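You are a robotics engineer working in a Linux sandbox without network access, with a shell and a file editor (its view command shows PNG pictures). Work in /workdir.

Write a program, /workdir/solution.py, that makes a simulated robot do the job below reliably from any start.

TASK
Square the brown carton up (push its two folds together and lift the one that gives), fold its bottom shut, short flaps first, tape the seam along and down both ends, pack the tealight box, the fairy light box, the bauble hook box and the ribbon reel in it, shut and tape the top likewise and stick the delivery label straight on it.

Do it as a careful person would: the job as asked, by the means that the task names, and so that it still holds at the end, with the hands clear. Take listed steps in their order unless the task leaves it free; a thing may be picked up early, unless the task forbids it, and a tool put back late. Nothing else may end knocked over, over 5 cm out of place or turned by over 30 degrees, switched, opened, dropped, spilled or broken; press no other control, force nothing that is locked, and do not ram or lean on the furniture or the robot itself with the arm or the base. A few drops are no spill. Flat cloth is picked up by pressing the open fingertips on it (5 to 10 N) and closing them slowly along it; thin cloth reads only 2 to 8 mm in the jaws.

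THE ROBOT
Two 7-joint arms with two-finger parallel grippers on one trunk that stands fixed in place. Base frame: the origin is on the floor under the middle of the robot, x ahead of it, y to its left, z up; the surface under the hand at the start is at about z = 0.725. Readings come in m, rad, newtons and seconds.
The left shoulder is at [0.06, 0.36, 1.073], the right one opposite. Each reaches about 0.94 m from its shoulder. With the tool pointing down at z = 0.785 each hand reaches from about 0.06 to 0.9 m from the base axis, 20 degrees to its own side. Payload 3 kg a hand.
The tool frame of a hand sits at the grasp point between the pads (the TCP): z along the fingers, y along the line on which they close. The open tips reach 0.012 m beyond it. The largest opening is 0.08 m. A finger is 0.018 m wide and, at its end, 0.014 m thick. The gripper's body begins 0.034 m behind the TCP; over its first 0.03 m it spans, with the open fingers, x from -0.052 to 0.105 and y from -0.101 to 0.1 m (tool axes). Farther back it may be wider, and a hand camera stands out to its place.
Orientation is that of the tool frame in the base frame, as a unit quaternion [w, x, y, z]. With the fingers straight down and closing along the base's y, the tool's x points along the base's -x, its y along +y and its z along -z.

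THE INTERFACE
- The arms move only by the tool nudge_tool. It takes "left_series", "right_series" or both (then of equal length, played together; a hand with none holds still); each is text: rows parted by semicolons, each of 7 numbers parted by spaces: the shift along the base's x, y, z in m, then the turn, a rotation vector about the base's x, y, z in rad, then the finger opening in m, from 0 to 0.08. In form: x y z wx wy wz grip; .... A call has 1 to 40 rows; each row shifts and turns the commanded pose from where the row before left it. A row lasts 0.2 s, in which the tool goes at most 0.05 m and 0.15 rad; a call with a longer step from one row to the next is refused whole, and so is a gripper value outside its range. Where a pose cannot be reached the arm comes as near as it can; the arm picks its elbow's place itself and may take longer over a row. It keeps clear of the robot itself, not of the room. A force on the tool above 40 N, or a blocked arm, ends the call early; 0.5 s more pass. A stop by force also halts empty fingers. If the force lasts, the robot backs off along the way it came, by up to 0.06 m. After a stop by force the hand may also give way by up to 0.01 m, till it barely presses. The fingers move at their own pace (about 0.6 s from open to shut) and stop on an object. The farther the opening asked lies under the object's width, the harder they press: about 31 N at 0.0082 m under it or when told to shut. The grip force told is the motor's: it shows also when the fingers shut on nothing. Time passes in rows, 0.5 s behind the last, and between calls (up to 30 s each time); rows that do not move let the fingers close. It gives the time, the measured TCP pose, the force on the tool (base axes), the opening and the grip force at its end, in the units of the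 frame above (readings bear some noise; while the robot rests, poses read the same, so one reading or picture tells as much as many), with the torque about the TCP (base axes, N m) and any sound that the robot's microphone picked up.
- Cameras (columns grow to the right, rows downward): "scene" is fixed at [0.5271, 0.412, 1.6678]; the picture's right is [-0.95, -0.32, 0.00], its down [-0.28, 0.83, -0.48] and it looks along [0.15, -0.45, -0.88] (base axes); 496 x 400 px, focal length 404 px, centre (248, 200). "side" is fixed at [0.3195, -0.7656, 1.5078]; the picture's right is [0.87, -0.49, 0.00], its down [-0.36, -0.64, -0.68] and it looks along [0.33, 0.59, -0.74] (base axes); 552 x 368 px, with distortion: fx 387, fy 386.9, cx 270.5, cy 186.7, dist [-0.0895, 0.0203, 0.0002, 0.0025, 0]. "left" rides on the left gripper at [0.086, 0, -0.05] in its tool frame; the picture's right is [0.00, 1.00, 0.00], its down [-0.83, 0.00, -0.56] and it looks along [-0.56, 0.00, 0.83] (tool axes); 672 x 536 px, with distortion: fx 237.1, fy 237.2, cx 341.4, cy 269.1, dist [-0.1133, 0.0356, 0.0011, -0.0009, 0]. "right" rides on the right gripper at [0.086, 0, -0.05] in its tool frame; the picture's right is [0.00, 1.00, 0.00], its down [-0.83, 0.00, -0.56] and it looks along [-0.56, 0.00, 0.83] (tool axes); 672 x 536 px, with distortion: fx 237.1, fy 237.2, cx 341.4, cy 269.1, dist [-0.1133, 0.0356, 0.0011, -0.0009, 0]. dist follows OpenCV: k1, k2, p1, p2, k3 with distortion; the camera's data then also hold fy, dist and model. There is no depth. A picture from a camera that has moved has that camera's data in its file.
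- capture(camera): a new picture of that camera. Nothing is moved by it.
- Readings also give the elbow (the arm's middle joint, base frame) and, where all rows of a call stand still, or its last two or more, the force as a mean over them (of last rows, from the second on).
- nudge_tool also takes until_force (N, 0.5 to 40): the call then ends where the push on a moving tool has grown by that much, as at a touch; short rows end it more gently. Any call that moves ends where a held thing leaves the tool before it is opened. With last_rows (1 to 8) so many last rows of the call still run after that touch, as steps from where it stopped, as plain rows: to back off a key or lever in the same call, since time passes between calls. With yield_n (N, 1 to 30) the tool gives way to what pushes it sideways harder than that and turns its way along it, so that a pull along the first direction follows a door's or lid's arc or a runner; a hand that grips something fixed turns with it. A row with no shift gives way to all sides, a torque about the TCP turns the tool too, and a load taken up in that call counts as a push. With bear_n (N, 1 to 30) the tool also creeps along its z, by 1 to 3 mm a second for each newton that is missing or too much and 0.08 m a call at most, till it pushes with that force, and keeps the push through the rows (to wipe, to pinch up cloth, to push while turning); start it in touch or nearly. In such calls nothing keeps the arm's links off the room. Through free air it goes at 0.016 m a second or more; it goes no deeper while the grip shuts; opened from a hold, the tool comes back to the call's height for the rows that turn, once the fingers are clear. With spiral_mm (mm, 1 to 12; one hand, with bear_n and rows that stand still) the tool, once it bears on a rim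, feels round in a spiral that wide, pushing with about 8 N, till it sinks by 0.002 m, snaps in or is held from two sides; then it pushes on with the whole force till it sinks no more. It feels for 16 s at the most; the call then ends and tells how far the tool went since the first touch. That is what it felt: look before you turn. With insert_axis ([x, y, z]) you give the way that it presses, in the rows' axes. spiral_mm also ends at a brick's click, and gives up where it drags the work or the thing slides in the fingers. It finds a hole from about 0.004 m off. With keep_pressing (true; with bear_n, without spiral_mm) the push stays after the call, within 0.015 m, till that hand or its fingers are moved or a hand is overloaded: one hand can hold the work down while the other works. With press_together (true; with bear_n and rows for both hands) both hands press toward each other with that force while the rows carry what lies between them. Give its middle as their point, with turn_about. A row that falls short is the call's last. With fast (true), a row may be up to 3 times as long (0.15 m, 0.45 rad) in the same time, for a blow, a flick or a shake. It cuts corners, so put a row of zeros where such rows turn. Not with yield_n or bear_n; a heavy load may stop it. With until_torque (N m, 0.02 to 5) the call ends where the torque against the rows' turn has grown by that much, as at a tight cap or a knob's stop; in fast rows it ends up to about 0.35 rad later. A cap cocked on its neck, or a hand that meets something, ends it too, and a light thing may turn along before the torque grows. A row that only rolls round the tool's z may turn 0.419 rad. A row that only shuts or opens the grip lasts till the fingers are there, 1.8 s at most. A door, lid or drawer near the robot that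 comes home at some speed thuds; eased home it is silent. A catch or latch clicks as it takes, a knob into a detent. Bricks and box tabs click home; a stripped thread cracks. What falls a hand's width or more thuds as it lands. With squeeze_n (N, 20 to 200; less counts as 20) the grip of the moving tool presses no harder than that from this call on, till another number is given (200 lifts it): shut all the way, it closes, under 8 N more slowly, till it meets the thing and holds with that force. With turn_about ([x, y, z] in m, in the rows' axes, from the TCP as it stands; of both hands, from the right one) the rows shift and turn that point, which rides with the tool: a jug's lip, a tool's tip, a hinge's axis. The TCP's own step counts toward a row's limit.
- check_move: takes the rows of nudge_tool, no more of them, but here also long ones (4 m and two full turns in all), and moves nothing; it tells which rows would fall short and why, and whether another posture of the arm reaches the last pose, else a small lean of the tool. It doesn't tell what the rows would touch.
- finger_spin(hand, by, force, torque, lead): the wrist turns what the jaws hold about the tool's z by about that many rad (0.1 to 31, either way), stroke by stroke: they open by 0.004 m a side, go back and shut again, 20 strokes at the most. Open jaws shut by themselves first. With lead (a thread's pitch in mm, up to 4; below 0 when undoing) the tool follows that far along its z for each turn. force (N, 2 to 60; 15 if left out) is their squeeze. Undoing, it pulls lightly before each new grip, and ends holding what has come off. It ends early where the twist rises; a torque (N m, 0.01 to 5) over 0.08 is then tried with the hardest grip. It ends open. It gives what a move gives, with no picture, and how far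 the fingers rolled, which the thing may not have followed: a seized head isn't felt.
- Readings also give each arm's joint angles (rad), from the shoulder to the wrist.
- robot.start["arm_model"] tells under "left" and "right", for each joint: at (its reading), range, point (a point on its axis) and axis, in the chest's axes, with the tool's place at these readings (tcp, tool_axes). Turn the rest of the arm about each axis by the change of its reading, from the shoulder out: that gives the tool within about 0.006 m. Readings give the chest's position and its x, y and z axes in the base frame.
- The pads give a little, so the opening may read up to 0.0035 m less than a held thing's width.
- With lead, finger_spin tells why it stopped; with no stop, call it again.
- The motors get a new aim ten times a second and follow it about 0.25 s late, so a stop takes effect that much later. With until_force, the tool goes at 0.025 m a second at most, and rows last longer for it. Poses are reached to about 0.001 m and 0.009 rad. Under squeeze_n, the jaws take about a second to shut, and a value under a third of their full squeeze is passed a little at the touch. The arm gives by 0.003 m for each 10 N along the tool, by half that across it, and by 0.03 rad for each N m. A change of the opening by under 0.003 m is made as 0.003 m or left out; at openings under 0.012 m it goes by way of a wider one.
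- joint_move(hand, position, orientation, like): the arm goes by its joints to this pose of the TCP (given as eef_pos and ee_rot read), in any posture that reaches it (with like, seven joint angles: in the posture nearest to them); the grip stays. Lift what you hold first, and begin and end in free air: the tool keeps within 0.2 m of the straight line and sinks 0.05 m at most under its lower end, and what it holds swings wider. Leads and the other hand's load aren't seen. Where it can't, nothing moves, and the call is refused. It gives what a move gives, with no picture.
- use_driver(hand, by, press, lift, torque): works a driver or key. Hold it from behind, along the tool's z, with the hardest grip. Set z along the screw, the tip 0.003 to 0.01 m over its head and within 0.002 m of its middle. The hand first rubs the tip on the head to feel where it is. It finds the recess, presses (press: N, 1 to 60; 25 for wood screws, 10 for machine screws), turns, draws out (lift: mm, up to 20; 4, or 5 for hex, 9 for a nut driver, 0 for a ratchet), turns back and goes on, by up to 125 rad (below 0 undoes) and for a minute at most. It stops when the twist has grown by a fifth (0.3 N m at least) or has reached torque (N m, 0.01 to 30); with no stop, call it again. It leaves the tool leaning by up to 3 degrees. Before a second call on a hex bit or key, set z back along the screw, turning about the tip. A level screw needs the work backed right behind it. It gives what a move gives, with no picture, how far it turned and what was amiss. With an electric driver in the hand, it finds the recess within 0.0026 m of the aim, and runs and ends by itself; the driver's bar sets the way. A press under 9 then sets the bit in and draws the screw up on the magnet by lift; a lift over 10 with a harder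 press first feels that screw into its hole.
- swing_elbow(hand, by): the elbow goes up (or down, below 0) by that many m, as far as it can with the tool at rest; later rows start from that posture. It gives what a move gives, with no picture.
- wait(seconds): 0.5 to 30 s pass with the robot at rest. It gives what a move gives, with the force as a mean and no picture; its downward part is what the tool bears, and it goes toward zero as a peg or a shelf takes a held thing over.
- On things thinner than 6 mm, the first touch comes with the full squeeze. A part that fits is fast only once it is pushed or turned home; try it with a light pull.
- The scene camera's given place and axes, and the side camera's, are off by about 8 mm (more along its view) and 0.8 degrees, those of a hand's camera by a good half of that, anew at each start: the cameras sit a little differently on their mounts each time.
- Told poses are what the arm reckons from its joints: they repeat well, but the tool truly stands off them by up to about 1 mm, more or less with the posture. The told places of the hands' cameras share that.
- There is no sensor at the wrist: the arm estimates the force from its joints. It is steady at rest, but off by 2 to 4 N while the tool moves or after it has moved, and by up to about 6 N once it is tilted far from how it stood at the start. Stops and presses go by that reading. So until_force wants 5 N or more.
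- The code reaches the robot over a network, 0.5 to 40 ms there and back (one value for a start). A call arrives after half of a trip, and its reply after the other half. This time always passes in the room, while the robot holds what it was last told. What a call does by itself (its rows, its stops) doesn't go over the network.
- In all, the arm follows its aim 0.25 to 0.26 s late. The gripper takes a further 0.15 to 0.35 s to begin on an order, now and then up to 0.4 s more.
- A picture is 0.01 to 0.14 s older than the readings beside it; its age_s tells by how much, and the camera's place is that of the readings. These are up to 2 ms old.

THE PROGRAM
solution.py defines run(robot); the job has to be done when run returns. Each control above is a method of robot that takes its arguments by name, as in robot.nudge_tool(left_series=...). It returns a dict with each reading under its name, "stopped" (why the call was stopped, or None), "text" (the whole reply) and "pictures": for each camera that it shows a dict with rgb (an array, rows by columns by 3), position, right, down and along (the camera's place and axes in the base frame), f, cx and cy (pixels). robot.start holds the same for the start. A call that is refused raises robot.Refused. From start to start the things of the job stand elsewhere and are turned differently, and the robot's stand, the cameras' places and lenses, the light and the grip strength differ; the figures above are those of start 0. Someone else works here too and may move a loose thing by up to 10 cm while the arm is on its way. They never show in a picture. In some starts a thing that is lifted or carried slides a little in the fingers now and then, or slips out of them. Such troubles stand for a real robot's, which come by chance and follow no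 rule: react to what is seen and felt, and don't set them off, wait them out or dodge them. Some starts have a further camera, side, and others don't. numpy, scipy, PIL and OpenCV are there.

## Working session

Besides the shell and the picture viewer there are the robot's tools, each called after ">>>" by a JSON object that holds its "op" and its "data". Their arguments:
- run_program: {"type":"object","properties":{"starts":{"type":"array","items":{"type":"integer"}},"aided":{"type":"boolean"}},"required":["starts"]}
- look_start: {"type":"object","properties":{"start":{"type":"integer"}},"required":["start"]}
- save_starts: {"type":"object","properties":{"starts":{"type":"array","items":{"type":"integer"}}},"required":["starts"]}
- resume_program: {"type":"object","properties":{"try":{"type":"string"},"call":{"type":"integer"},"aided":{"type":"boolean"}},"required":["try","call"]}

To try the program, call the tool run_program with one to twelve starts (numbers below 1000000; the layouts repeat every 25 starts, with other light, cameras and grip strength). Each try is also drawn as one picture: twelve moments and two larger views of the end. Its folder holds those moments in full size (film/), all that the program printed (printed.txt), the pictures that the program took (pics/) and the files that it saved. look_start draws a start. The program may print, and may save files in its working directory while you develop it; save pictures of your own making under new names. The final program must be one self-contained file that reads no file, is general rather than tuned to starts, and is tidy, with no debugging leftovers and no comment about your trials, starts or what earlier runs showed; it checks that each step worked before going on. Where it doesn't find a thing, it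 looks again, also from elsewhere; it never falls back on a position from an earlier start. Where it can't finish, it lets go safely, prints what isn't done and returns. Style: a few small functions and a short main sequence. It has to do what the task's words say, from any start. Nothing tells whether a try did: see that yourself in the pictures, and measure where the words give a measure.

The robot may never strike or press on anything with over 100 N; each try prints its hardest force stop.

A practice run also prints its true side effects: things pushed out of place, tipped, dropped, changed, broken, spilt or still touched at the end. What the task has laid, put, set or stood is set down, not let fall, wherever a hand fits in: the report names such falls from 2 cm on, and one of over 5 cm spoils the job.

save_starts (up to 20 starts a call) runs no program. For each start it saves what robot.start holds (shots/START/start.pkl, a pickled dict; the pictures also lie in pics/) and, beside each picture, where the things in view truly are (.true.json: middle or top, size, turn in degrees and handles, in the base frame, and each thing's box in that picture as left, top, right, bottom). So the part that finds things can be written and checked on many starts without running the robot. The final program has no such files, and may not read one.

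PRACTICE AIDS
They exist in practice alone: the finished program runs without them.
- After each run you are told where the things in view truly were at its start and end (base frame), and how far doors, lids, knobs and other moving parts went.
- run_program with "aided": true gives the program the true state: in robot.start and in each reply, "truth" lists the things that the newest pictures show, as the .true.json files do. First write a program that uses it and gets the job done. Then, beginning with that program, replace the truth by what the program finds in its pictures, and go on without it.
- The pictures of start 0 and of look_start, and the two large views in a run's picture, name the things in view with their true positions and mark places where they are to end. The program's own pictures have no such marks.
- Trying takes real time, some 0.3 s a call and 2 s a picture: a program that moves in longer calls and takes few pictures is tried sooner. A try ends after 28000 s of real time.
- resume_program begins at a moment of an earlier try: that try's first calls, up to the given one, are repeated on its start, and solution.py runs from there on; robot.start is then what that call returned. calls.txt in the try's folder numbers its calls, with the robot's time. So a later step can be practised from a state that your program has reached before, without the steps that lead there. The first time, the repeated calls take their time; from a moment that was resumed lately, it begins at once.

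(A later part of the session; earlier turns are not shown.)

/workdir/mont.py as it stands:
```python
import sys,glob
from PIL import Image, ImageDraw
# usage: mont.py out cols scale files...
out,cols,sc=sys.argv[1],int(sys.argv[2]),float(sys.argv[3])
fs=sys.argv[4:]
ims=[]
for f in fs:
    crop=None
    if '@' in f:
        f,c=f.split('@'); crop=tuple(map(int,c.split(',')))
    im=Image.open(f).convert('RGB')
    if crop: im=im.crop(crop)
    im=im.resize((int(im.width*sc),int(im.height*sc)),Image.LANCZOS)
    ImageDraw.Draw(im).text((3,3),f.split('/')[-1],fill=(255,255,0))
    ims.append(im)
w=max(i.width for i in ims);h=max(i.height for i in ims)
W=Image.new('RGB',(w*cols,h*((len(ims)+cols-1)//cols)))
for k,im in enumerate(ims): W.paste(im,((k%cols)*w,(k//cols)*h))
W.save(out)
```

```bash
cd /workdir && cat src/4_steps.py | tail -n +421
```

```text
    board = slab(vec(back, bench.spot[name][1] - 0.2, TABLE), 0.4 * Y, vec(0.1, 0, 0.25), 0.001 * X)
    return np.concatenate([bench.points(name), cloud([board], 0.02)])


def choose_grasp(bench, name, grasps):
    spot = bench.spot[name]
    options = sorted(feasible(grasps, spot, obstacles(bench, name)), key=lambda option: -option[1])
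    for grasp, _ in options[:40]:
        pose = placed(spot, grasp.pose)
        if bench.arms.reaches(grasp.hand, bench.arms.route(grasp.hand, pose, 0.98)):
            return grasp
    raise Trouble(f'the {name} cannot be gripped')


class Moved(Trouble): pass


def pick(bench, name, grasp):
    arms, hand = bench.arms, grasp.hand
    spot = approach(bench, name, 0.98, **{hand: shifted(grasp.pose, 0.1 * Z)})
    arms.move(spot, **{hand: [shifted(grasp.pose, 0.03 * Z), grasp.pose]}, step=0.025)
    if apart(spot, bench.look(name, hand)) > 0.01:
        print('   MOVED', name, spot, bench.spot[name])
        arms.shift(hand, 0.1 * Z)
        raise Moved()
    arms.grip(hand, 0, squeeze_n=25)
    arms.shift(hand, 0.05 * Z, step=0.025)
    print('   picked', name, arms.width(hand), grasp.width)
    if not -0.006 < arms.width(hand) - grasp.width < 0.012:
        raise Trouble(f'the {name} is not in the hand')


def free_spot(bench, name, grasp, limit):
    """A spot left of the limit that the carrying hand reaches and from which the good can be packed."""
    others, here = bench.points(name), bench.spot[name]
    outline = np.concatenate(good_shape(name)[0])
    box = [(outline.min(axis=0), outline.max(axis=0) + Z)]
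    spots = [vec(x, y, here[2] + turn) for x in np.arange(0.6, 0.81, 0.02) for turn in range(-100, 101, 20)
             for y in np.arange(0.08, 0.35 if grasp.hand == 'left' else 0.19, 0.02)]
    spots = [spot for spot in spots if (at(spot, outline).min(axis=0) > (0.57, limit, 0)).all()]
    for spot in sorted(spots, key=lambda spot: 0.3 * apart(spot, here) - min(spot[1], 0.25) + max(spot[0], 0.72)):
        if gap(seen_from(spot, others), box) > 0.02 and all(
                any(room > 0.005 for _, room in feasible(grasps, spot, others)) for grasps in ([grasp], packing_grasps(name))):
            way = [shifted(placed(place, grasp.pose), lift * Z) for place, lift in ((here, 0.22), (here, 0.1), (spot, 0.1), (spot, 0), (spot, 0.32))]
            if bench.arms.reaches(grasp.hand, way):
                return spot
    raise Trouble(f'there is no room for the {name}')


def move_aside(bench, name, limit):
    arms = bench.arms
    park(bench, 'left', 'right')
    grasp = choose_grasp(bench, name, carrying_grasps(name))
    hand, goal = grasp.hand, free_spot(bench, name, grasp, limit)
    print('   bring', name, hand, swing_and_twist(hand, placed(bench.spot[name], grasp.pose).R).round(), goal)
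    pick(bench, name, grasp)
    arms.travel(goal, TABLE + 0.12, **{hand: shifted(grasp.pose, 0.012 * Z, 0)})
    arms.shift(hand, -0.02 * Z, until_force=6, step=0.004)
    arms.grip(hand, grasp.pose.grip)
    arms.shift(hand, 0.12 * Z)
    bench.spot[name] = goal
    print('   now at', bench.look(name, hand).round(3))
    park(bench, hand)


def packable(bench, name):
    return any(feasible(packing_grasps(name), bench.spot[name], obstacles(bench, name)))


def clear_behind(bench):
    """Fetch the goods that would be out of reach behind the squared carton."""
    for name in GOODS:
        if bench.spot[name][1] < 0.12 and not packable(bench, name):
            move_aside(bench, name, bench.spot['carton'][1] + FOLD + 0.05)


def pack(bench, name):
    arms, slot = bench.arms, SLOTS[name]
    if not packable(bench, name):
        move_aside(bench, name, 0.05)
    grasp = choose_grasp(bench, name, packing_grasps(name))
    pick(bench, name, grasp)
    pose = tip(slot.point, rot(Y, -slot.tilt) @ aim(90, slot.lean, 90))
    spot = approach(bench, 'carton', 0.98, left=shifted(pose, 0.17 * Z))
    arms.move(spot, left=[shifted(pose, 0.04 * Z)], step=0.03)
    arms.move(spot, left=[pose], step=0.01)
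    print('   in', arms.force('left'), {k: bench.truth(['left'], 'held').get(name, {}).get(k) for k in ('centre',)}, bench.T.get(name, {}).get('foot_top_z'))
    arms.grip('left', grasp.width + 0.014)
    arms.move(spot, left=[shifted(pose, 0.04 * Z)], step=0.015)
    arms.move(spot, left=[shifted(pose, 0.17 * Z)])
    t = bench.truth(['left'], 'packed').get(name)
    print('   packed', t and (seen_from(spot, t['centre']).round(3), t['yaw'], t['tilt'], t['foot_top_z']), arms.heard); arms.heard = ''
    del bench.spot[name]


# ---------------------------------------------------------------- label

def flat_hand(point, slope, grip=None):
    """Fingers one above the other, pointing along x and down by the slope."""
    return tip(point, aim(90, 90 - slope, 180), grip)


def peel_label(bench):
    arms = bench.arms
    end = vec(-LABEL[0] / 2, 0, FEEDER)
    spot = approach(bench, 'label', right=flat_hand(end + (-0.04, 0, 0.11), 55, 0.03))
    for slope in range(33, 58, 5):
        way = [flat_hand(end + offset, slope) for offset in ((-0.022, 0, 0), (0.012, 0, 0), (0.019, 0, 0.007), (-0.002, 0, 0.08))]
        if arms.reaches('right', [placed(spot, pose) for pose in way]):
            break
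    print('   slope', slope, spot)
    arms.move(spot, right=way[:1])
    arms.move(spot, right=way[1:3], step=0.008)
    bench.truth(['right'], 'at label')
    arms.grip('right', 0, squeeze_n=200)
    arms.move(spot, right=way[3:], step=0.005)
    arms.move(spot, right=[flat_hand(end + (-0.03, 0, 0.16), 45)], step=0.02)
    t = bench.truth(['right'], 'label held').get('delivery label')
    print('   label', arms.width('right'), t and (seen_from(spot, t['centre']).round(3), t['yaw'], t['tilt']))


def stick_label(bench):
    arms = bench.arms
    top, strip = rim(bench) + CARD / 2, LABEL[0] / 3
    far = vec(LABEL[0] / 2 - 0.02, 0.03, top)

    def lay(share):
        slopes = vec(52 * (1 - share) ** 2, 46 * (1 - share), 35 + 15 * share)
        back = vec(strip, strip, 0.02) @ np.c_[-cos(slopes), 0 * slopes, sin(slopes)]
        return flat_hand(far + back, slopes[2])

    pin = tip(far + (-0.012, 0.022, 0.002), aim(90, 70, 90), 0)
    arms.travel(bench.spot['carton'], top + 0.15, right=flat_hand((0.1, -0.2, top + 0.14), 50))
    arms.move(bench.spot['carton'], right=[shifted(lay(0), 0.06 * Z)])
    spot = approach(bench, 'carton', left=shifted(pin, vec(0, 0.12, 0.05)))
    arms.move(spot, right=[lay(0)], step=0.02)
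    arms.move(spot, right=[lay(share) for share in np.linspace(0.125, 1, 8)], step=0.004)
    bench.truth(SIDE, 'laid')
    arms.move(spot, left=[shifted(pin, 0.025 * Z)], step=0.03)
    arms.move(spot, left=[pin], step=0.004)
    print('   pinned', arms.force('left'))
    arms.grip('right', 0.008)
    arms.move(spot, right=[shifted(lay(1), vec(-0.03, 0, 0.018)), shifted(lay(1), vec(-0.07, 0, 0.065))], step=0.005)
    bench.truth(SIDE, 'let go')
    arms.move(spot, left=[shifted(pin, 0.03 * Z), shifted(pin, vec(0, 0.15, 0.08))])
    park(bench, 'left', 'right')
    dab = tip(far * (0, 1, 1), aim(0), 0.035)
    arms.travel(spot, top + 0.1, right=shifted(dab, vec(far[0] - strip / 2, 0, 0.03)))
    for k in range(3):
        x = far[0] - strip * (k + 0.5)
        arms.move(spot, right=[shifted(dab, vec(x, 0, z)) for z in (0.03, 0.008)], step=0.02)
        arms.move(spot, right=[shifted(dab, vec(x, 0, z)) for z in (-0.004, -0.004)], step=0.004)
        print('   dab', arms.force('right'))
        arms.shift('right', 0.034 * Z)
    inspect_carton(bench)
    t = bench.T.get('delivery label')
    print('   label', t and (seen_from(bench.spot['carton'], t['centre']).round(3), t['yaw'], t['tilt'], t['foot_top_z']))
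```

```bash
cd /workdir && for s in 2 19 6; do echo "#### $s"; sed -n '/== 12/,$p' runs/050_start$s/log.txt | cut -c1-230; done; cat lk.py
```

```text
#### 2
== 12 ready  call 205 t=386.5
   carton 3 [ 0.646 -0.134  0.777] -11.0 theta 87.7 tilt 90 bb=90 bt=-55 fb=90 ft=-57 lt=-49 rt=-47
== 13 pack ['tealight box'] call 210 t=394.3
   picked tealight box 0.0414 0.042
   carton 3 [ 0.646 -0.134  0.777] -11.0 theta 87.7 tilt 90 bb=90 bt=-55 ft=-57 lt=-49 rb=90 rt=-47
   in [-1.2 -0.5  0.1] {'centre': [0.677, -0.141, 0.767]} [0.731, 0.803]
   packed (array([ 0.034, -0.005,  0.75 ]), 75.0, 7, [0.728, 0.771]) 
== 14 pack ['fairy light box'] call 231 t=414.2
   picked fairy light box 0.049 0.05
   carton 3 [ 0.646 -0.134  0.777] -11.0 theta 87.7 tilt 90 bb=90 bt=-55 ft=-56 lb=90 lt=-49 rt=-47
   in [-0.2 -2.4  5. ] {'centre': [0.618, -0.138, 0.766]} [0.728, 0.804]
   packed (array([-0.026, -0.013,  0.751]), 84.0, 6, [0.728, 0.774]) 
== 15 pack ['bauble hook box'] call 252 t=437.3
   bring bauble hook box left [ -7. -21.   0. -19.] [   0.72    0.26 -109.  ]
   picked bauble hook box 0.0635 0.065
   now at [   0.72     0.256 -109.   ]
   picked bauble hook box 0.0437 0.045
   carton 3 [ 0.6485 -0.135   0.777 ] -11.0 theta 87.7 tilt 90 bt=-55 fb=90 ft=-56 lb=90 lt=-49 rt=-47
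   in [-0.4 -2.4  0.3] {'centre': [0.656, -0.103, 0.786]} [0.773, 0.799]
   packed (array([0.002, 0.033, 0.781]), 79.0, 4, [0.767, 0.796]) 
== 16 pack ['ribbon reel'] call 291 t=478.9
   picked ribbon reel 0.0545 0.056
   carton 3 [ 0.6485 -0.135   0.777 ] -11.0 theta 87.7 tilt 90 bb=90 bt=-55 ft=-56 lt=-49 rb=90 rt=-47
   in [-0.7 -1.7  0.8] {'centre': [0.642, -0.171, 0.788]} [0.772, 0.803]
   packed (array([ 0.001, -0.036,  0.784]), -21.0, 4, [0.767, 0.802]) 
== 17 shut_flaps [-58] call 312 t=494.9
   carton not listed True False
   swept [ 0.8 -1.9  5. ] [-4.   1.4  4.8]
   carton 3 [ 0.6395 -0.128   0.777 ] -13.0 theta 87.7 tilt 90 bb=90 bt=-55 fb=90 ft=-56 lt=60 rt=62
   carton 3 [ 0.6395 -0.128   0.777 ] -13.0 theta 87.7 tilt 90 bb=90 bt=-55 fb=90 ft=-56 lt=60 rt=62
   carton 3 [ 0.6395 -0.128   0.777 ] -13.0 theta 87.7 tilt 90 bb=90 bt=-55 ft=-56 lb=90 lt=60 rt=62
   hold [-1.8  0.8  2.3]
   A down [-1.9 -4.2  8.7]
   carton 3 [ 0.64  -0.126  0.777] -13.0 theta 87.7 tilt 90 bb=90 bt=48 fb=90 ft=47 lb=90 lt=88 rb=90 rt=89
== 18 tape  call 347 t=569.6
   at gun [-2.1  0.3  2.1]
   gun gripped 0.0221 23.1 centre [-0.0462  0.0176  0.0178] droop 20.0 twist 10.8
   gun lifted 0.0219 22.9 centre [-0.0463  0.0177  0.0175] droop 20.3 twist 10.7
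   carton 3 [ 0.64  -0.126  0.777] -13.0 theta 87.7 tilt 90 bb=90 bt=48 fb=90 ft=47 lb=90 lt=88 rt=89
   gun staged 0.0221 22.9 centre [-0.0459  0.0178  0.0179] droop 20.1 twist 10.8
   pressed [-2.1 -1.2 14.7]
   roll (0.11850000000000001, -0.05, 10) [ 2.6 -1.7 -5.5] -0.7 0.0223 heard: rip
   roll (0.11850000000000001, 0, 10) [ 3.8 -2.4 -4. ] -0.59 0.0223 
   gun on wall 0.0223 22.9 centre [-0.0453  0.0185  0.0182] droop 20.4 twist 12.4
   roll (0.0985, 0.007, -5) [ 3.9 -2.4 -2.5] -0.84 0.0239 heard: snap, rip, rip, rip
   roll (0.07350000000000001, 0.007, -15) [ 2.8 -2.   0. ] -0.75 0.0255 
   steady [-2.  -4.8 14.7]
   roll (-0.10550000000000001, 0.008, -20) [-0.5 -2.9  0. ] -0.49 0.0274 heard: ripheard: rip, snap
   gun on top 0.0274 22.9 centre [-0.0489  0.0314  0.0171] droop 18.9 twist 25.3
   roll (-0.11850000000000001, -0.004, -50) [-1.3 -1.   3.1] -1.06 0.0244 
   roll (-0.11850000000000001, -0.05, -50) [-3.7  0.6  7.9] -1.34 0.0311 
   roll (-0.1225, -0.05, -30) [-0.9 -1.4  7.8] -1.85 0.0361 
   roll (-0.1635, -0.05, -30) [-0.6 -1.4  4.7] -1.85 0.0363 
   gun back 0.0221 23.5 centre [-0.0491  0.0178  0.0268] droop 28.3 twist 10.5
   gun was [ 0.851 -0.464 -6.   ] is [ 0.862 -0.463 -6.   ]
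   carton 3 [ 0.575  -0.1135  0.777 ] -12.0 theta 87.7 tilt 90 bb=90 bt=50 fb=90 ft=49 lb=90 lt=89 rb=90 rt=89
   carton 3 [ 0.575  -0.1135  0.777 ] -12.0 theta 87.7 tilt 90 bb=90 bt=50 fb=90 ft=49 lb=90 lt=89 rb=90 rt=89
== 19 peel_label  call 405 t=668.3
   slope 33 [ 0.763 -0.645  6.   ]
   label 0.0005 (array([-0.066,  0.001,  0.926]), -84.0, 55)
== 20 stick_label  call 418 t=682.8
   carton 3 [ 0.575  -0.1135  0.777 ] -12.0 theta 87.7 tilt 90 bb=90 bt=50 fb=90 ft=49 lb=90 lt=89 rb=90 rt=89
   pinned [ 0.2 -2.3 14.2]
   park right hand out of reach, approached as far as the arm can: row 3 (row 3: joint 5, 6 at its end (1 is at the shoulder); short by 0.023 m and 0.0 rad)
   untangle left [0.384, 0.452, -0.274, 1.813, 1.344, 1.484, 0.885]
   untangle right [1.944, 0.513, -1.148, 2.025, 2.85, -0.572, -3.36]
TROUBLE stopped in row 4 (right hand): the force on the tool passed its limit at 40 N (the readings are from after the stop); the commanded pose is now the measured one ['run:1009', 'stick_label:968', 'move:169']
#### 19
== 12 ready  call 227 t=410.0
   carton 3 [ 0.6375 -0.1335  0.777 ] -11.0 theta 87.7 tilt 90 bb=90 bt=-54 fb=90 ft=-56 lt=-48 rt=-46
== 13 pack ['tealight box'] call 232 t=418.4
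   bring tealight box left [ -18.  -30.    0. -211.] [  0.64   0.3  149.  ]
   picked tealight box 0.0413 0.042
   now at [  0.641   0.303 149.   ]
   untangle left [-1.977, -0.56, 1.684, 1.92, 0.599, 1.213, -0.504]
   picked tealight box 0.041 0.042
   carton 3 [ 0.6375 -0.1335  0.777 ] -11.0 theta 87.7 tilt 90 bb=90 bt=-54 ft=-56 lt=-48 rb=90 rt=-46
   in [ 1.  -0.4 -2.7] {'centre': [0.667, -0.139, 0.767]} [0.73, 0.804]
   packed (array([ 0.031, -0.004,  0.75 ]), -106.0, 7, [0.728, 0.771]) 
== 14 pack ['fairy light box'] call 272 t=471.7
   picked fairy light box 0.0488 0.05
   carton 3 [ 0.6375 -0.1335  0.777 ] -11.0 theta 87.7 tilt 90 bb=90 bt=-54 ft=-56 lb=90 lt=-48 rt=-46
   in [-1.6 -1.7  0. ] {'centre': [0.607, -0.132, 0.766]} [0.728, 0.804]
   packed (array([-0.03 , -0.007,  0.752]), -97.0, 7, [0.728, 0.775]) 
== 15 pack ['bauble hook box'] call 293 t=493.1
   MOVED bauble hook box [ 0.718  0.227 42.   ] [ 0.625  0.198 40.   ]
   picked bauble hook box 0.0435 0.045
   carton 3 [ 0.6375 -0.1335  0.777 ] -11.0 theta 87.7 tilt 90 bt=-54 fb=90 ft=-56 lt=-48 rb=90 rt=-46
   in [-1.1 -0.7 -2. ] {'centre': [0.647, -0.103, 0.786]} [0.773, 0.799]
   packed (array([0.004, 0.033, 0.781]), 79.0, 3, [0.767, 0.795]) 
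== 16 pack ['ribbon reel'] call 322 t=515.0
   picked ribbon reel 0.0555 0.056
   carton 3 [ 0.6375 -0.1335  0.777 ] -11.0 theta 87.7 tilt 90 bb=90 bt=-54 ft=-56 lt=-48 rb=90 rt=-46
   in [-1.3 -0.4 -2.8] {'centre': [0.635, -0.169, 0.786]} [0.771, 0.801]
   packed (array([ 0.005, -0.035,  0.784]), 99.0, 3, [0.767, 0.801]) 
== 17 shut_flaps [-58] call 345 t=545.4
   carton not listed True False
   swept [ 3.5 -1.7  0.9] [-2.8  1.7  2.4]
   carton 3 [ 0.6335 -0.1285  0.777 ] -13.0 theta 87.8 tilt 90 bb=90 bt=-54 fb=90 ft=-56 lt=60 rt=60
   carton 3 [ 0.6335 -0.1285  0.777 ] -13.0 theta 87.8 tilt 90 bb=90 bt=-54 ft=-56 lb=90 lt=60 rt=60
   hold [-1.9  1.   3. ]
   A down [-0.7  3.1 12.4]
TROUBLE stopped in row 16 (left hand): the force on the tool passed its limit at 42 N (the readings are from after the stop); the commanded pose is now the measured one ['run:1009', 'shut_flaps:657', 'fold_long_flaps:648', 'move:1
#### 6
== 12 ready  call 242 t=444.5
   carton 3 [ 0.642 -0.136  0.777] -10.0 theta 88.4 tilt 90 bb=90 bt=-55 fb=90 ft=-56 lt=-48 rt=-47
== 13 pack ['tealight box'] call 247 t=453.0
   picked tealight box 0.0412 0.042
   carton 3 [ 0.642 -0.136  0.777] -10.0 theta 88.4 tilt 90 bb=90 bt=-55 ft=-56 lt=-48 rb=90 rt=-47
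   in [ 0.5  1.4 -1.1] {'centre': [0.673, -0.142, 0.767]} [0.73, 0.804]
   packed (array([ 0.032, -0.005,  0.75 ]), 75.0, 7, [0.728, 0.771]) 
== 14 pack ['fairy light box'] call 268 t=473.7
   bring fairy light box right [-21. -28.   0. 144.] [  0.68   0.12 159.  ]
   picked fairy light box 0.0503 0.05
   now at [  0.68   0.12 148.  ]
   picked fairy light box 0.0488 0.05
   carton 3 [ 0.65  -0.153  0.777] -9.0 theta 88.4 tilt 90 bb=90 bt=-54 ft=-64 lb=90 lt=-48 rt=-46
   carton 3 [ 0.65  -0.153  0.777] -9.0 theta 88.4 tilt 90 bb=90 bt=-54 ft=-64 lb=90 lt=-48 rt=-46
   in [-0.6 -0.7  2.7] {'centre': [0.621, -0.149, 0.766]} [0.728, 0.804]
   packed (array([-0.027, -0.003,  0.752]), 86.0, 7, [0.728, 0.775]) 
== 15 pack ['bauble hook box'] call 311 t=532.4
   picked bauble hook box 0.0437 0.045
   carton 3 [ 0.654  -0.1535  0.777 ] -9.0 theta 88.4 tilt 90 bb=90 bt=-54 fb=90 ft=-64 lt=-48 rt=-46
   in [ 0.6  0.7 -0.1] {'centre': [0.663, -0.12, 0.786]} [0.773, 0.798]
   packed (array([0.005, 0.034, 0.781]), 81.0, 4, [0.767, 0.795]) 
== 16 pack ['ribbon reel'] call 332 t=549.6
   picked ribbon reel 0.0553 0.056
   carton 3 [ 0.654  -0.1535  0.777 ] -9.0 theta 88.4 tilt 90 bb=90 bt=-54 ft=-64 lt=-48 rb=90 rt=-46
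   in [0.2 0.2 0.2] {'centre': [0.65, -0.191, 0.787]} [0.771, 0.802]
   packed (array([ 0.003, -0.038,  0.784]), 81.0, 4, [0.767, 0.801]) 
== 17 shut_flaps [-58] call 353 t=577.5
   carton not listed True False
   swept [ 1.5 -0.6  4.7] [-4.4 -0.4  5.1]
   carton 3 [ 0.65   -0.1495  0.777 ] -11.0 theta 88.4 tilt 90 bb=90 bt=-54 fb=90 ft=-64 lt=63 rt=63
   carton 3 [ 0.65   -0.1495  0.777 ] -11.0 theta 88.4 tilt 90 bb=90 bt=-54 ft=-64 lt=63 rb=90 rt=63
   hold [-1.9 -0.8  0.9]
   A down [ 0.5 -3.3 10.6]
   carton 3 [ 0.6495 -0.1485  0.777 ] -11.0 theta 88.4 tilt 90 bb=90 bt=49 fb=90 ft=43 lt=88 rt=88
== 18 tape  call 384 t=652.0
   at gun [-3.9  0.2  1.3]
   gun gripped 0.0219 44.9 centre [-0.0393  0.0172  0.0147] droop 18.6 twist 10.5
   gun lifted 0.0219 45.0 centre [-0.0393  0.0168  0.0145] droop 18.8 twist 10.1
   carton 3 [ 0.6495 -0.1485  0.777 ] -11.0 theta 88.4 tilt 90 bb=90 bt=49 fb=90 ft=43 lb=90 lt=88 rt=88
   gun staged 0.0219 44.7 centre [-0.0403  0.0173  0.0143] droop 18.6 twist 10.2
   pressed [-2.7  2.2 21.3]
   roll (0.11850000000000001, -0.05, 10) [ 2.4 -0.8 -3.3] -0.66 0.0219 heard: rip
   roll (0.11850000000000001, 0, 10) [ 3.  -1.6 -4.1] -0.76 0.0219 heard: snap, rip
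   gun on wall 0.0219 44.7 centre [-0.0403  0.017   0.0141] droop 18.3 twist 10.3
   roll (0.0985, 0.007, -5) [1.  0.3 9. ] -0.14 0.0219 heard: rip
   roll (0.07350000000000001, 0.007, -15) [ 0.1 -1.7 10.7] -0.54 0.0219 heard: rip
   steady [-5.5  1.7 10.9]
   roll (-0.10550000000000001, 0.008, -20) [-0.2 -0.8  9.1] -0.48 0.0219 heard: rip, rip, rip, rip
   gun on top 0.0219 44.6 centre [-0.0402  0.0173  0.0147] droop 18.7 twist 10.9
   roll (-0.11850000000000001, -0.004, -50) [-8.8  1.6 -3.2] 1.16 0.0219 heard: rip
   roll (-0.11850000000000001, -0.05, -50) [-6.6  1.3 -3.9] 1.14 0.022 heard: rip, snap, rip
   roll (-0.1225, -0.05, -30) [-11.1   0.4   2.7] 1.09 0.022 heard: snap
   roll (-0.1635, -0.05, -30) [-2.5  1.3 -3.9] -0.03 0.022 
   gun back 0.0219 45.3 centre [-0.0395  0.0176  0.0151] droop 19.1 twist 10.6
   gun was [ 0.741 -0.476  3.   ] is [ 0.74  -0.481  2.   ]
   carton 3 [ 0.652 -0.15   0.777] -10.0 theta 88.4 tilt 90 bb=90 bt=90 fb=90 ft=90 lt=90 rt=90
== 19 peel_label  call 438 t=750.7
   tangled right [-1.585, 0.529, 1.625, 2.218, -0.41, 0.951, -1.103]
   untangle right [-1.253, 0.332, 1.11, 1.88, -0.325, 1.14, -0.021]
   slope 33 [  0.836  -0.655 -34.   ]
   label 0.0004 (array([-0.065, -0.002,  0.927]), -124.0, 57)
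== 20 stick_label  call 453 t=770.5
   carton 3 [ 0.652 -0.15   0.777] -10.0 theta 88.4 tilt 90 bb=90 bt=90 fb=90 ft=90 lb=90 lt=90 rt=90
   pinned [-2.1 -2.5 13.5]
   untangle right [2.189, -0.202, -2.384, 1.902, -0.152, 1.089, -0.14]
   dab [-3.  -1.3  4.8]
   dab [-5.3 -2.6  6.7]
   dab [-3.5 -1.   6.2]
   carton 3 [ 0.652  -0.1505  0.777 ] -10.0 theta 88.4 tilt 90 bb=90 bt=90 fb=90 ft=90 lt=90 rt=90
   label (array([-0.02 ,  0.031,  0.83 ]), -100.0, 0, [0.83, 0.831])
== 21 done  call 487 t=828.4
"""lk.py out cols scale run:idx[:cam][@crop]... montage of look pickles"""
import sys,glob,pickle,cv2,os,subprocess
fs=[]
for a in sys.argv[4:]:
    crop=''
    if '@' in a: a,crop=a.split('@'); crop='@'+crop
    r,i,*c=a.split(':'); L=sorted(glob.glob(f'runs/{r.replace("_","_start")}{"" if "_" in r else "*"}/look*.pkl')); f=L[int(i)] if i.startswith('-') else [x for x in L if f'look{int(i):03d}' in x][0]
    d=pickle.load(open(f,'rb'))
    for cam in c or d['pics']:
        o=f'/tmp/{os.path.basename(f)[4:-4]}_{cam}.png'; cv2.imwrite(o,d['pics'][cam]['rgb'][...,::-1]); fs.append(o+crop)
subprocess.run(['python3','mont.py',*sys.argv[1:4],*fs])
```

```bash
cd /workdir && for s in 12 4 13 23; do echo "#### $s"; tail -8 runs/050_start$s/log.txt | cut -c1-260; tail -4 runs/050_start$s/calls.txt | cut -c1-300; done; ls runs/050_start6 | head -150 | tr '\n' ' '
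```

```text
#### 12
== 0 survey  call 0 t=0.0
== 1 make_room  call 16 t=14.0
   drag goal [  0.641  -0.11  -12.   ] room 0.029 got [  0.647  -0.11  -13.   ]
== 2 clear_behind  call 25 t=26.3
   bring bauble hook box right [ 13. -21.   0. 212.] [   0.72    0.18 -133.  ]
TROUBLE stopped in row 2 (right hand): the held thing left the tool; the commanded pose is now the measured one ['run:1009', 'clear_behind:890', 'move_aside:872', 'pick:843', 'shift:173', 'move:169']
36 44.1 s nudge_tool
37 44.1 s capture
38 44.1 s capture
39 44.2 s capture
#### 4
== 13 pack ['tealight box'] call 228 t=411.9
   MOVED tealight box [ 0.599  0.259 91.   ] [ 0.614  0.322 88.   ]
   picked tealight box 0.0414 0.042
   carton 3 [ 0.6455 -0.139   0.777 ] -9.0 theta 89.5 tilt 90 bb=90 bt=-56 ft=-57 lt=-50 rb=90 rt=-48
   in [ 0.3  0.2 -0.2] {'centre': [0.676, -0.141, 0.766]} [0.73, 0.802]
   packed (array([ 0.031, -0.001,  0.75 ]), 78.0, 8, [0.728, 0.771]) 
== 14 pack ['fairy light box'] call 257 t=439.6
TROUBLE stopped in row 2 (left hand): the held thing left the tool; the commanded pose is now the measured one ['run:1009', 'pack:898', 'pick:843', 'shift:173', 'move:169']
266 447.1 s nudge_tool
267 447.1 s capture
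268 447.1 s capture
269 447.1 s capture
#### 13
== 11 spread_short_flaps  call 196 t=373.5
   carton 3 [ 0.645 -0.14   0.777] -7.0 theta 89.4 tilt 90 bt=-55 ft=-57 lb=90 rb=90
   swept [-3.8 -0.1  4.3] [2.3 1.8 4. ]
== 12 ready  call 205 t=392.0
   carton 3 [ 0.6395 -0.1395  0.777 ] -8.0 theta 89.4 tilt 90 bb=90 bt=-55 fb=90 ft=-57 lt=-50 rt=-48
== 13 pack ['tealight box'] call 210 t=399.8
   picked tealight box 0.0413 0.042
TROUBLE stopped in row 8 (left hand): the held thing left the tool; the commanded pose is now the measured one ['run:1009', 'pack:900', 'approach:418', 'travel:184', 'move:169']
220 409.2 s nudge_tool
221 409.2 s capture
222 409.3 s capture
223 409.3 s capture
#### 23
   steady [-3.9  1.9  9.6]
   roll (-0.10550000000000001, 0.008, -20) [4.1 3.  3.2] -0.4 0.0219 heard: rip, rip, rip, rip
   gun on top 0.0219 35.3 centre [-0.0388  0.0185  0.0161] droop 19.3 twist 11.3
   roll (-0.11850000000000001, -0.004, -50) [-1.4  4.  -6.3] 1.0 0.0221 heard: rip
   roll (-0.11850000000000001, -0.05, -50) [-1.4  2.2 -6.7] 0.85 0.0222 heard: rip
   roll (-0.1225, -0.05, -30) [-6.6  3.5 -1.4] 0.94 0.0222 heard: snap
   roll (-0.1635, -0.05, -30) [ 3.6  3.6 -7.3] 0.22 0.0219 
TROUBLE stopped in row 35 (right hand): the held thing left the tool; the commanded pose is now the measured one ['run:1009', 'tape:755', 'put_gun_back:694', 'move:169']
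147 298.2 s nudge_tool
148 298.2 s capture
149 298.3 s capture
150 298.3 s capture
calls.txt film film.png log.txt look001_survey.pkl look002_survey.pkl look003_survey.pkl look004_survey.pkl look005_carton.pkl look006_carton.pkl look007_tealight_box.pkl look008_tealight_box.pkl look009_tealight_box.pkl look010_bauble_hook_box.pkl look011_bauble_hook_box.pkl look012_bauble_hook_box.pkl look013_carton.pkl look014_carton.pkl look015_carton.pkl look016_carton.pkl look017_carton.pkl look018_carton.pkl look019_carton.pkl look020_carton.pkl look021_carton.pkl look022_tape_gun.pkl look023_gun_gripped.pkl look024_gun_lifted.pkl look025_carton.pkl look026_gun_staged.pkl look027_gun_on_wall.pkl look028_gun_on_top.pkl look029_gun_back.pkl look030_tape_gun.pkl look031_carton.pkl look032_carton.pkl look033_carton.pkl look034_carton.pkl look035_carton.pkl look036_carton.pkl look037_carton.pkl look038_carton.pkl look039_tealight_box.pkl look040_tealight_box.pkl look041_carton.pkl look042_held.pkl look043_packed.pkl look044_fairy_light_box.pkl look045_fairy_light_box.pkl look046_fairy_light_box.pkl look047_fairy_light_box.pkl look048_fairy_light_box.pkl look049_carton.pkl look050_carton.pkl look051_held.pkl look052_packed.pkl look053_bauble_hook_box.pkl look054_bauble_hook_box.pkl look055_carton.pkl look056_held.pkl look057_packed.pkl look058_ribbon_reel.pkl look059_ribbon_reel.pkl look060_carton.pkl look061_held.pkl look062_packed.pkl look063_carton.pkl look064_carton.pkl look065_carton.pkl look066_carton.pkl look067_tape_gun.pkl look068_gun_gripped.pkl look069_gun_lifted.pkl look070_carton.pkl look071_gun_staged.pkl look072_gun_on_wall.pkl look073_gun_on_top.pkl look074_gun_back.pkl look075_tape_gun.pkl look076_carton.pkl look077_label.pkl look078_at_label.pkl look079_label_held.pkl look080_carton.pkl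 look081_laid.pkl look082_let_go.pkl look083_carton.pkl pics printed.txt solution.py stage00.pkl stage01.pkl stage02.pkl stage03.pkl stage04.pkl stage05.pkl stage06.pkl stage07.pkl stage08.pkl stage09.pkl stage10.pkl stage11.pkl stage12.pkl stage13.pkl stage14.pkl stage15.pkl stage16.pkl stage17.pkl stage18.pkl stage19.pkl stage20.pkl stage21.pkl 
```

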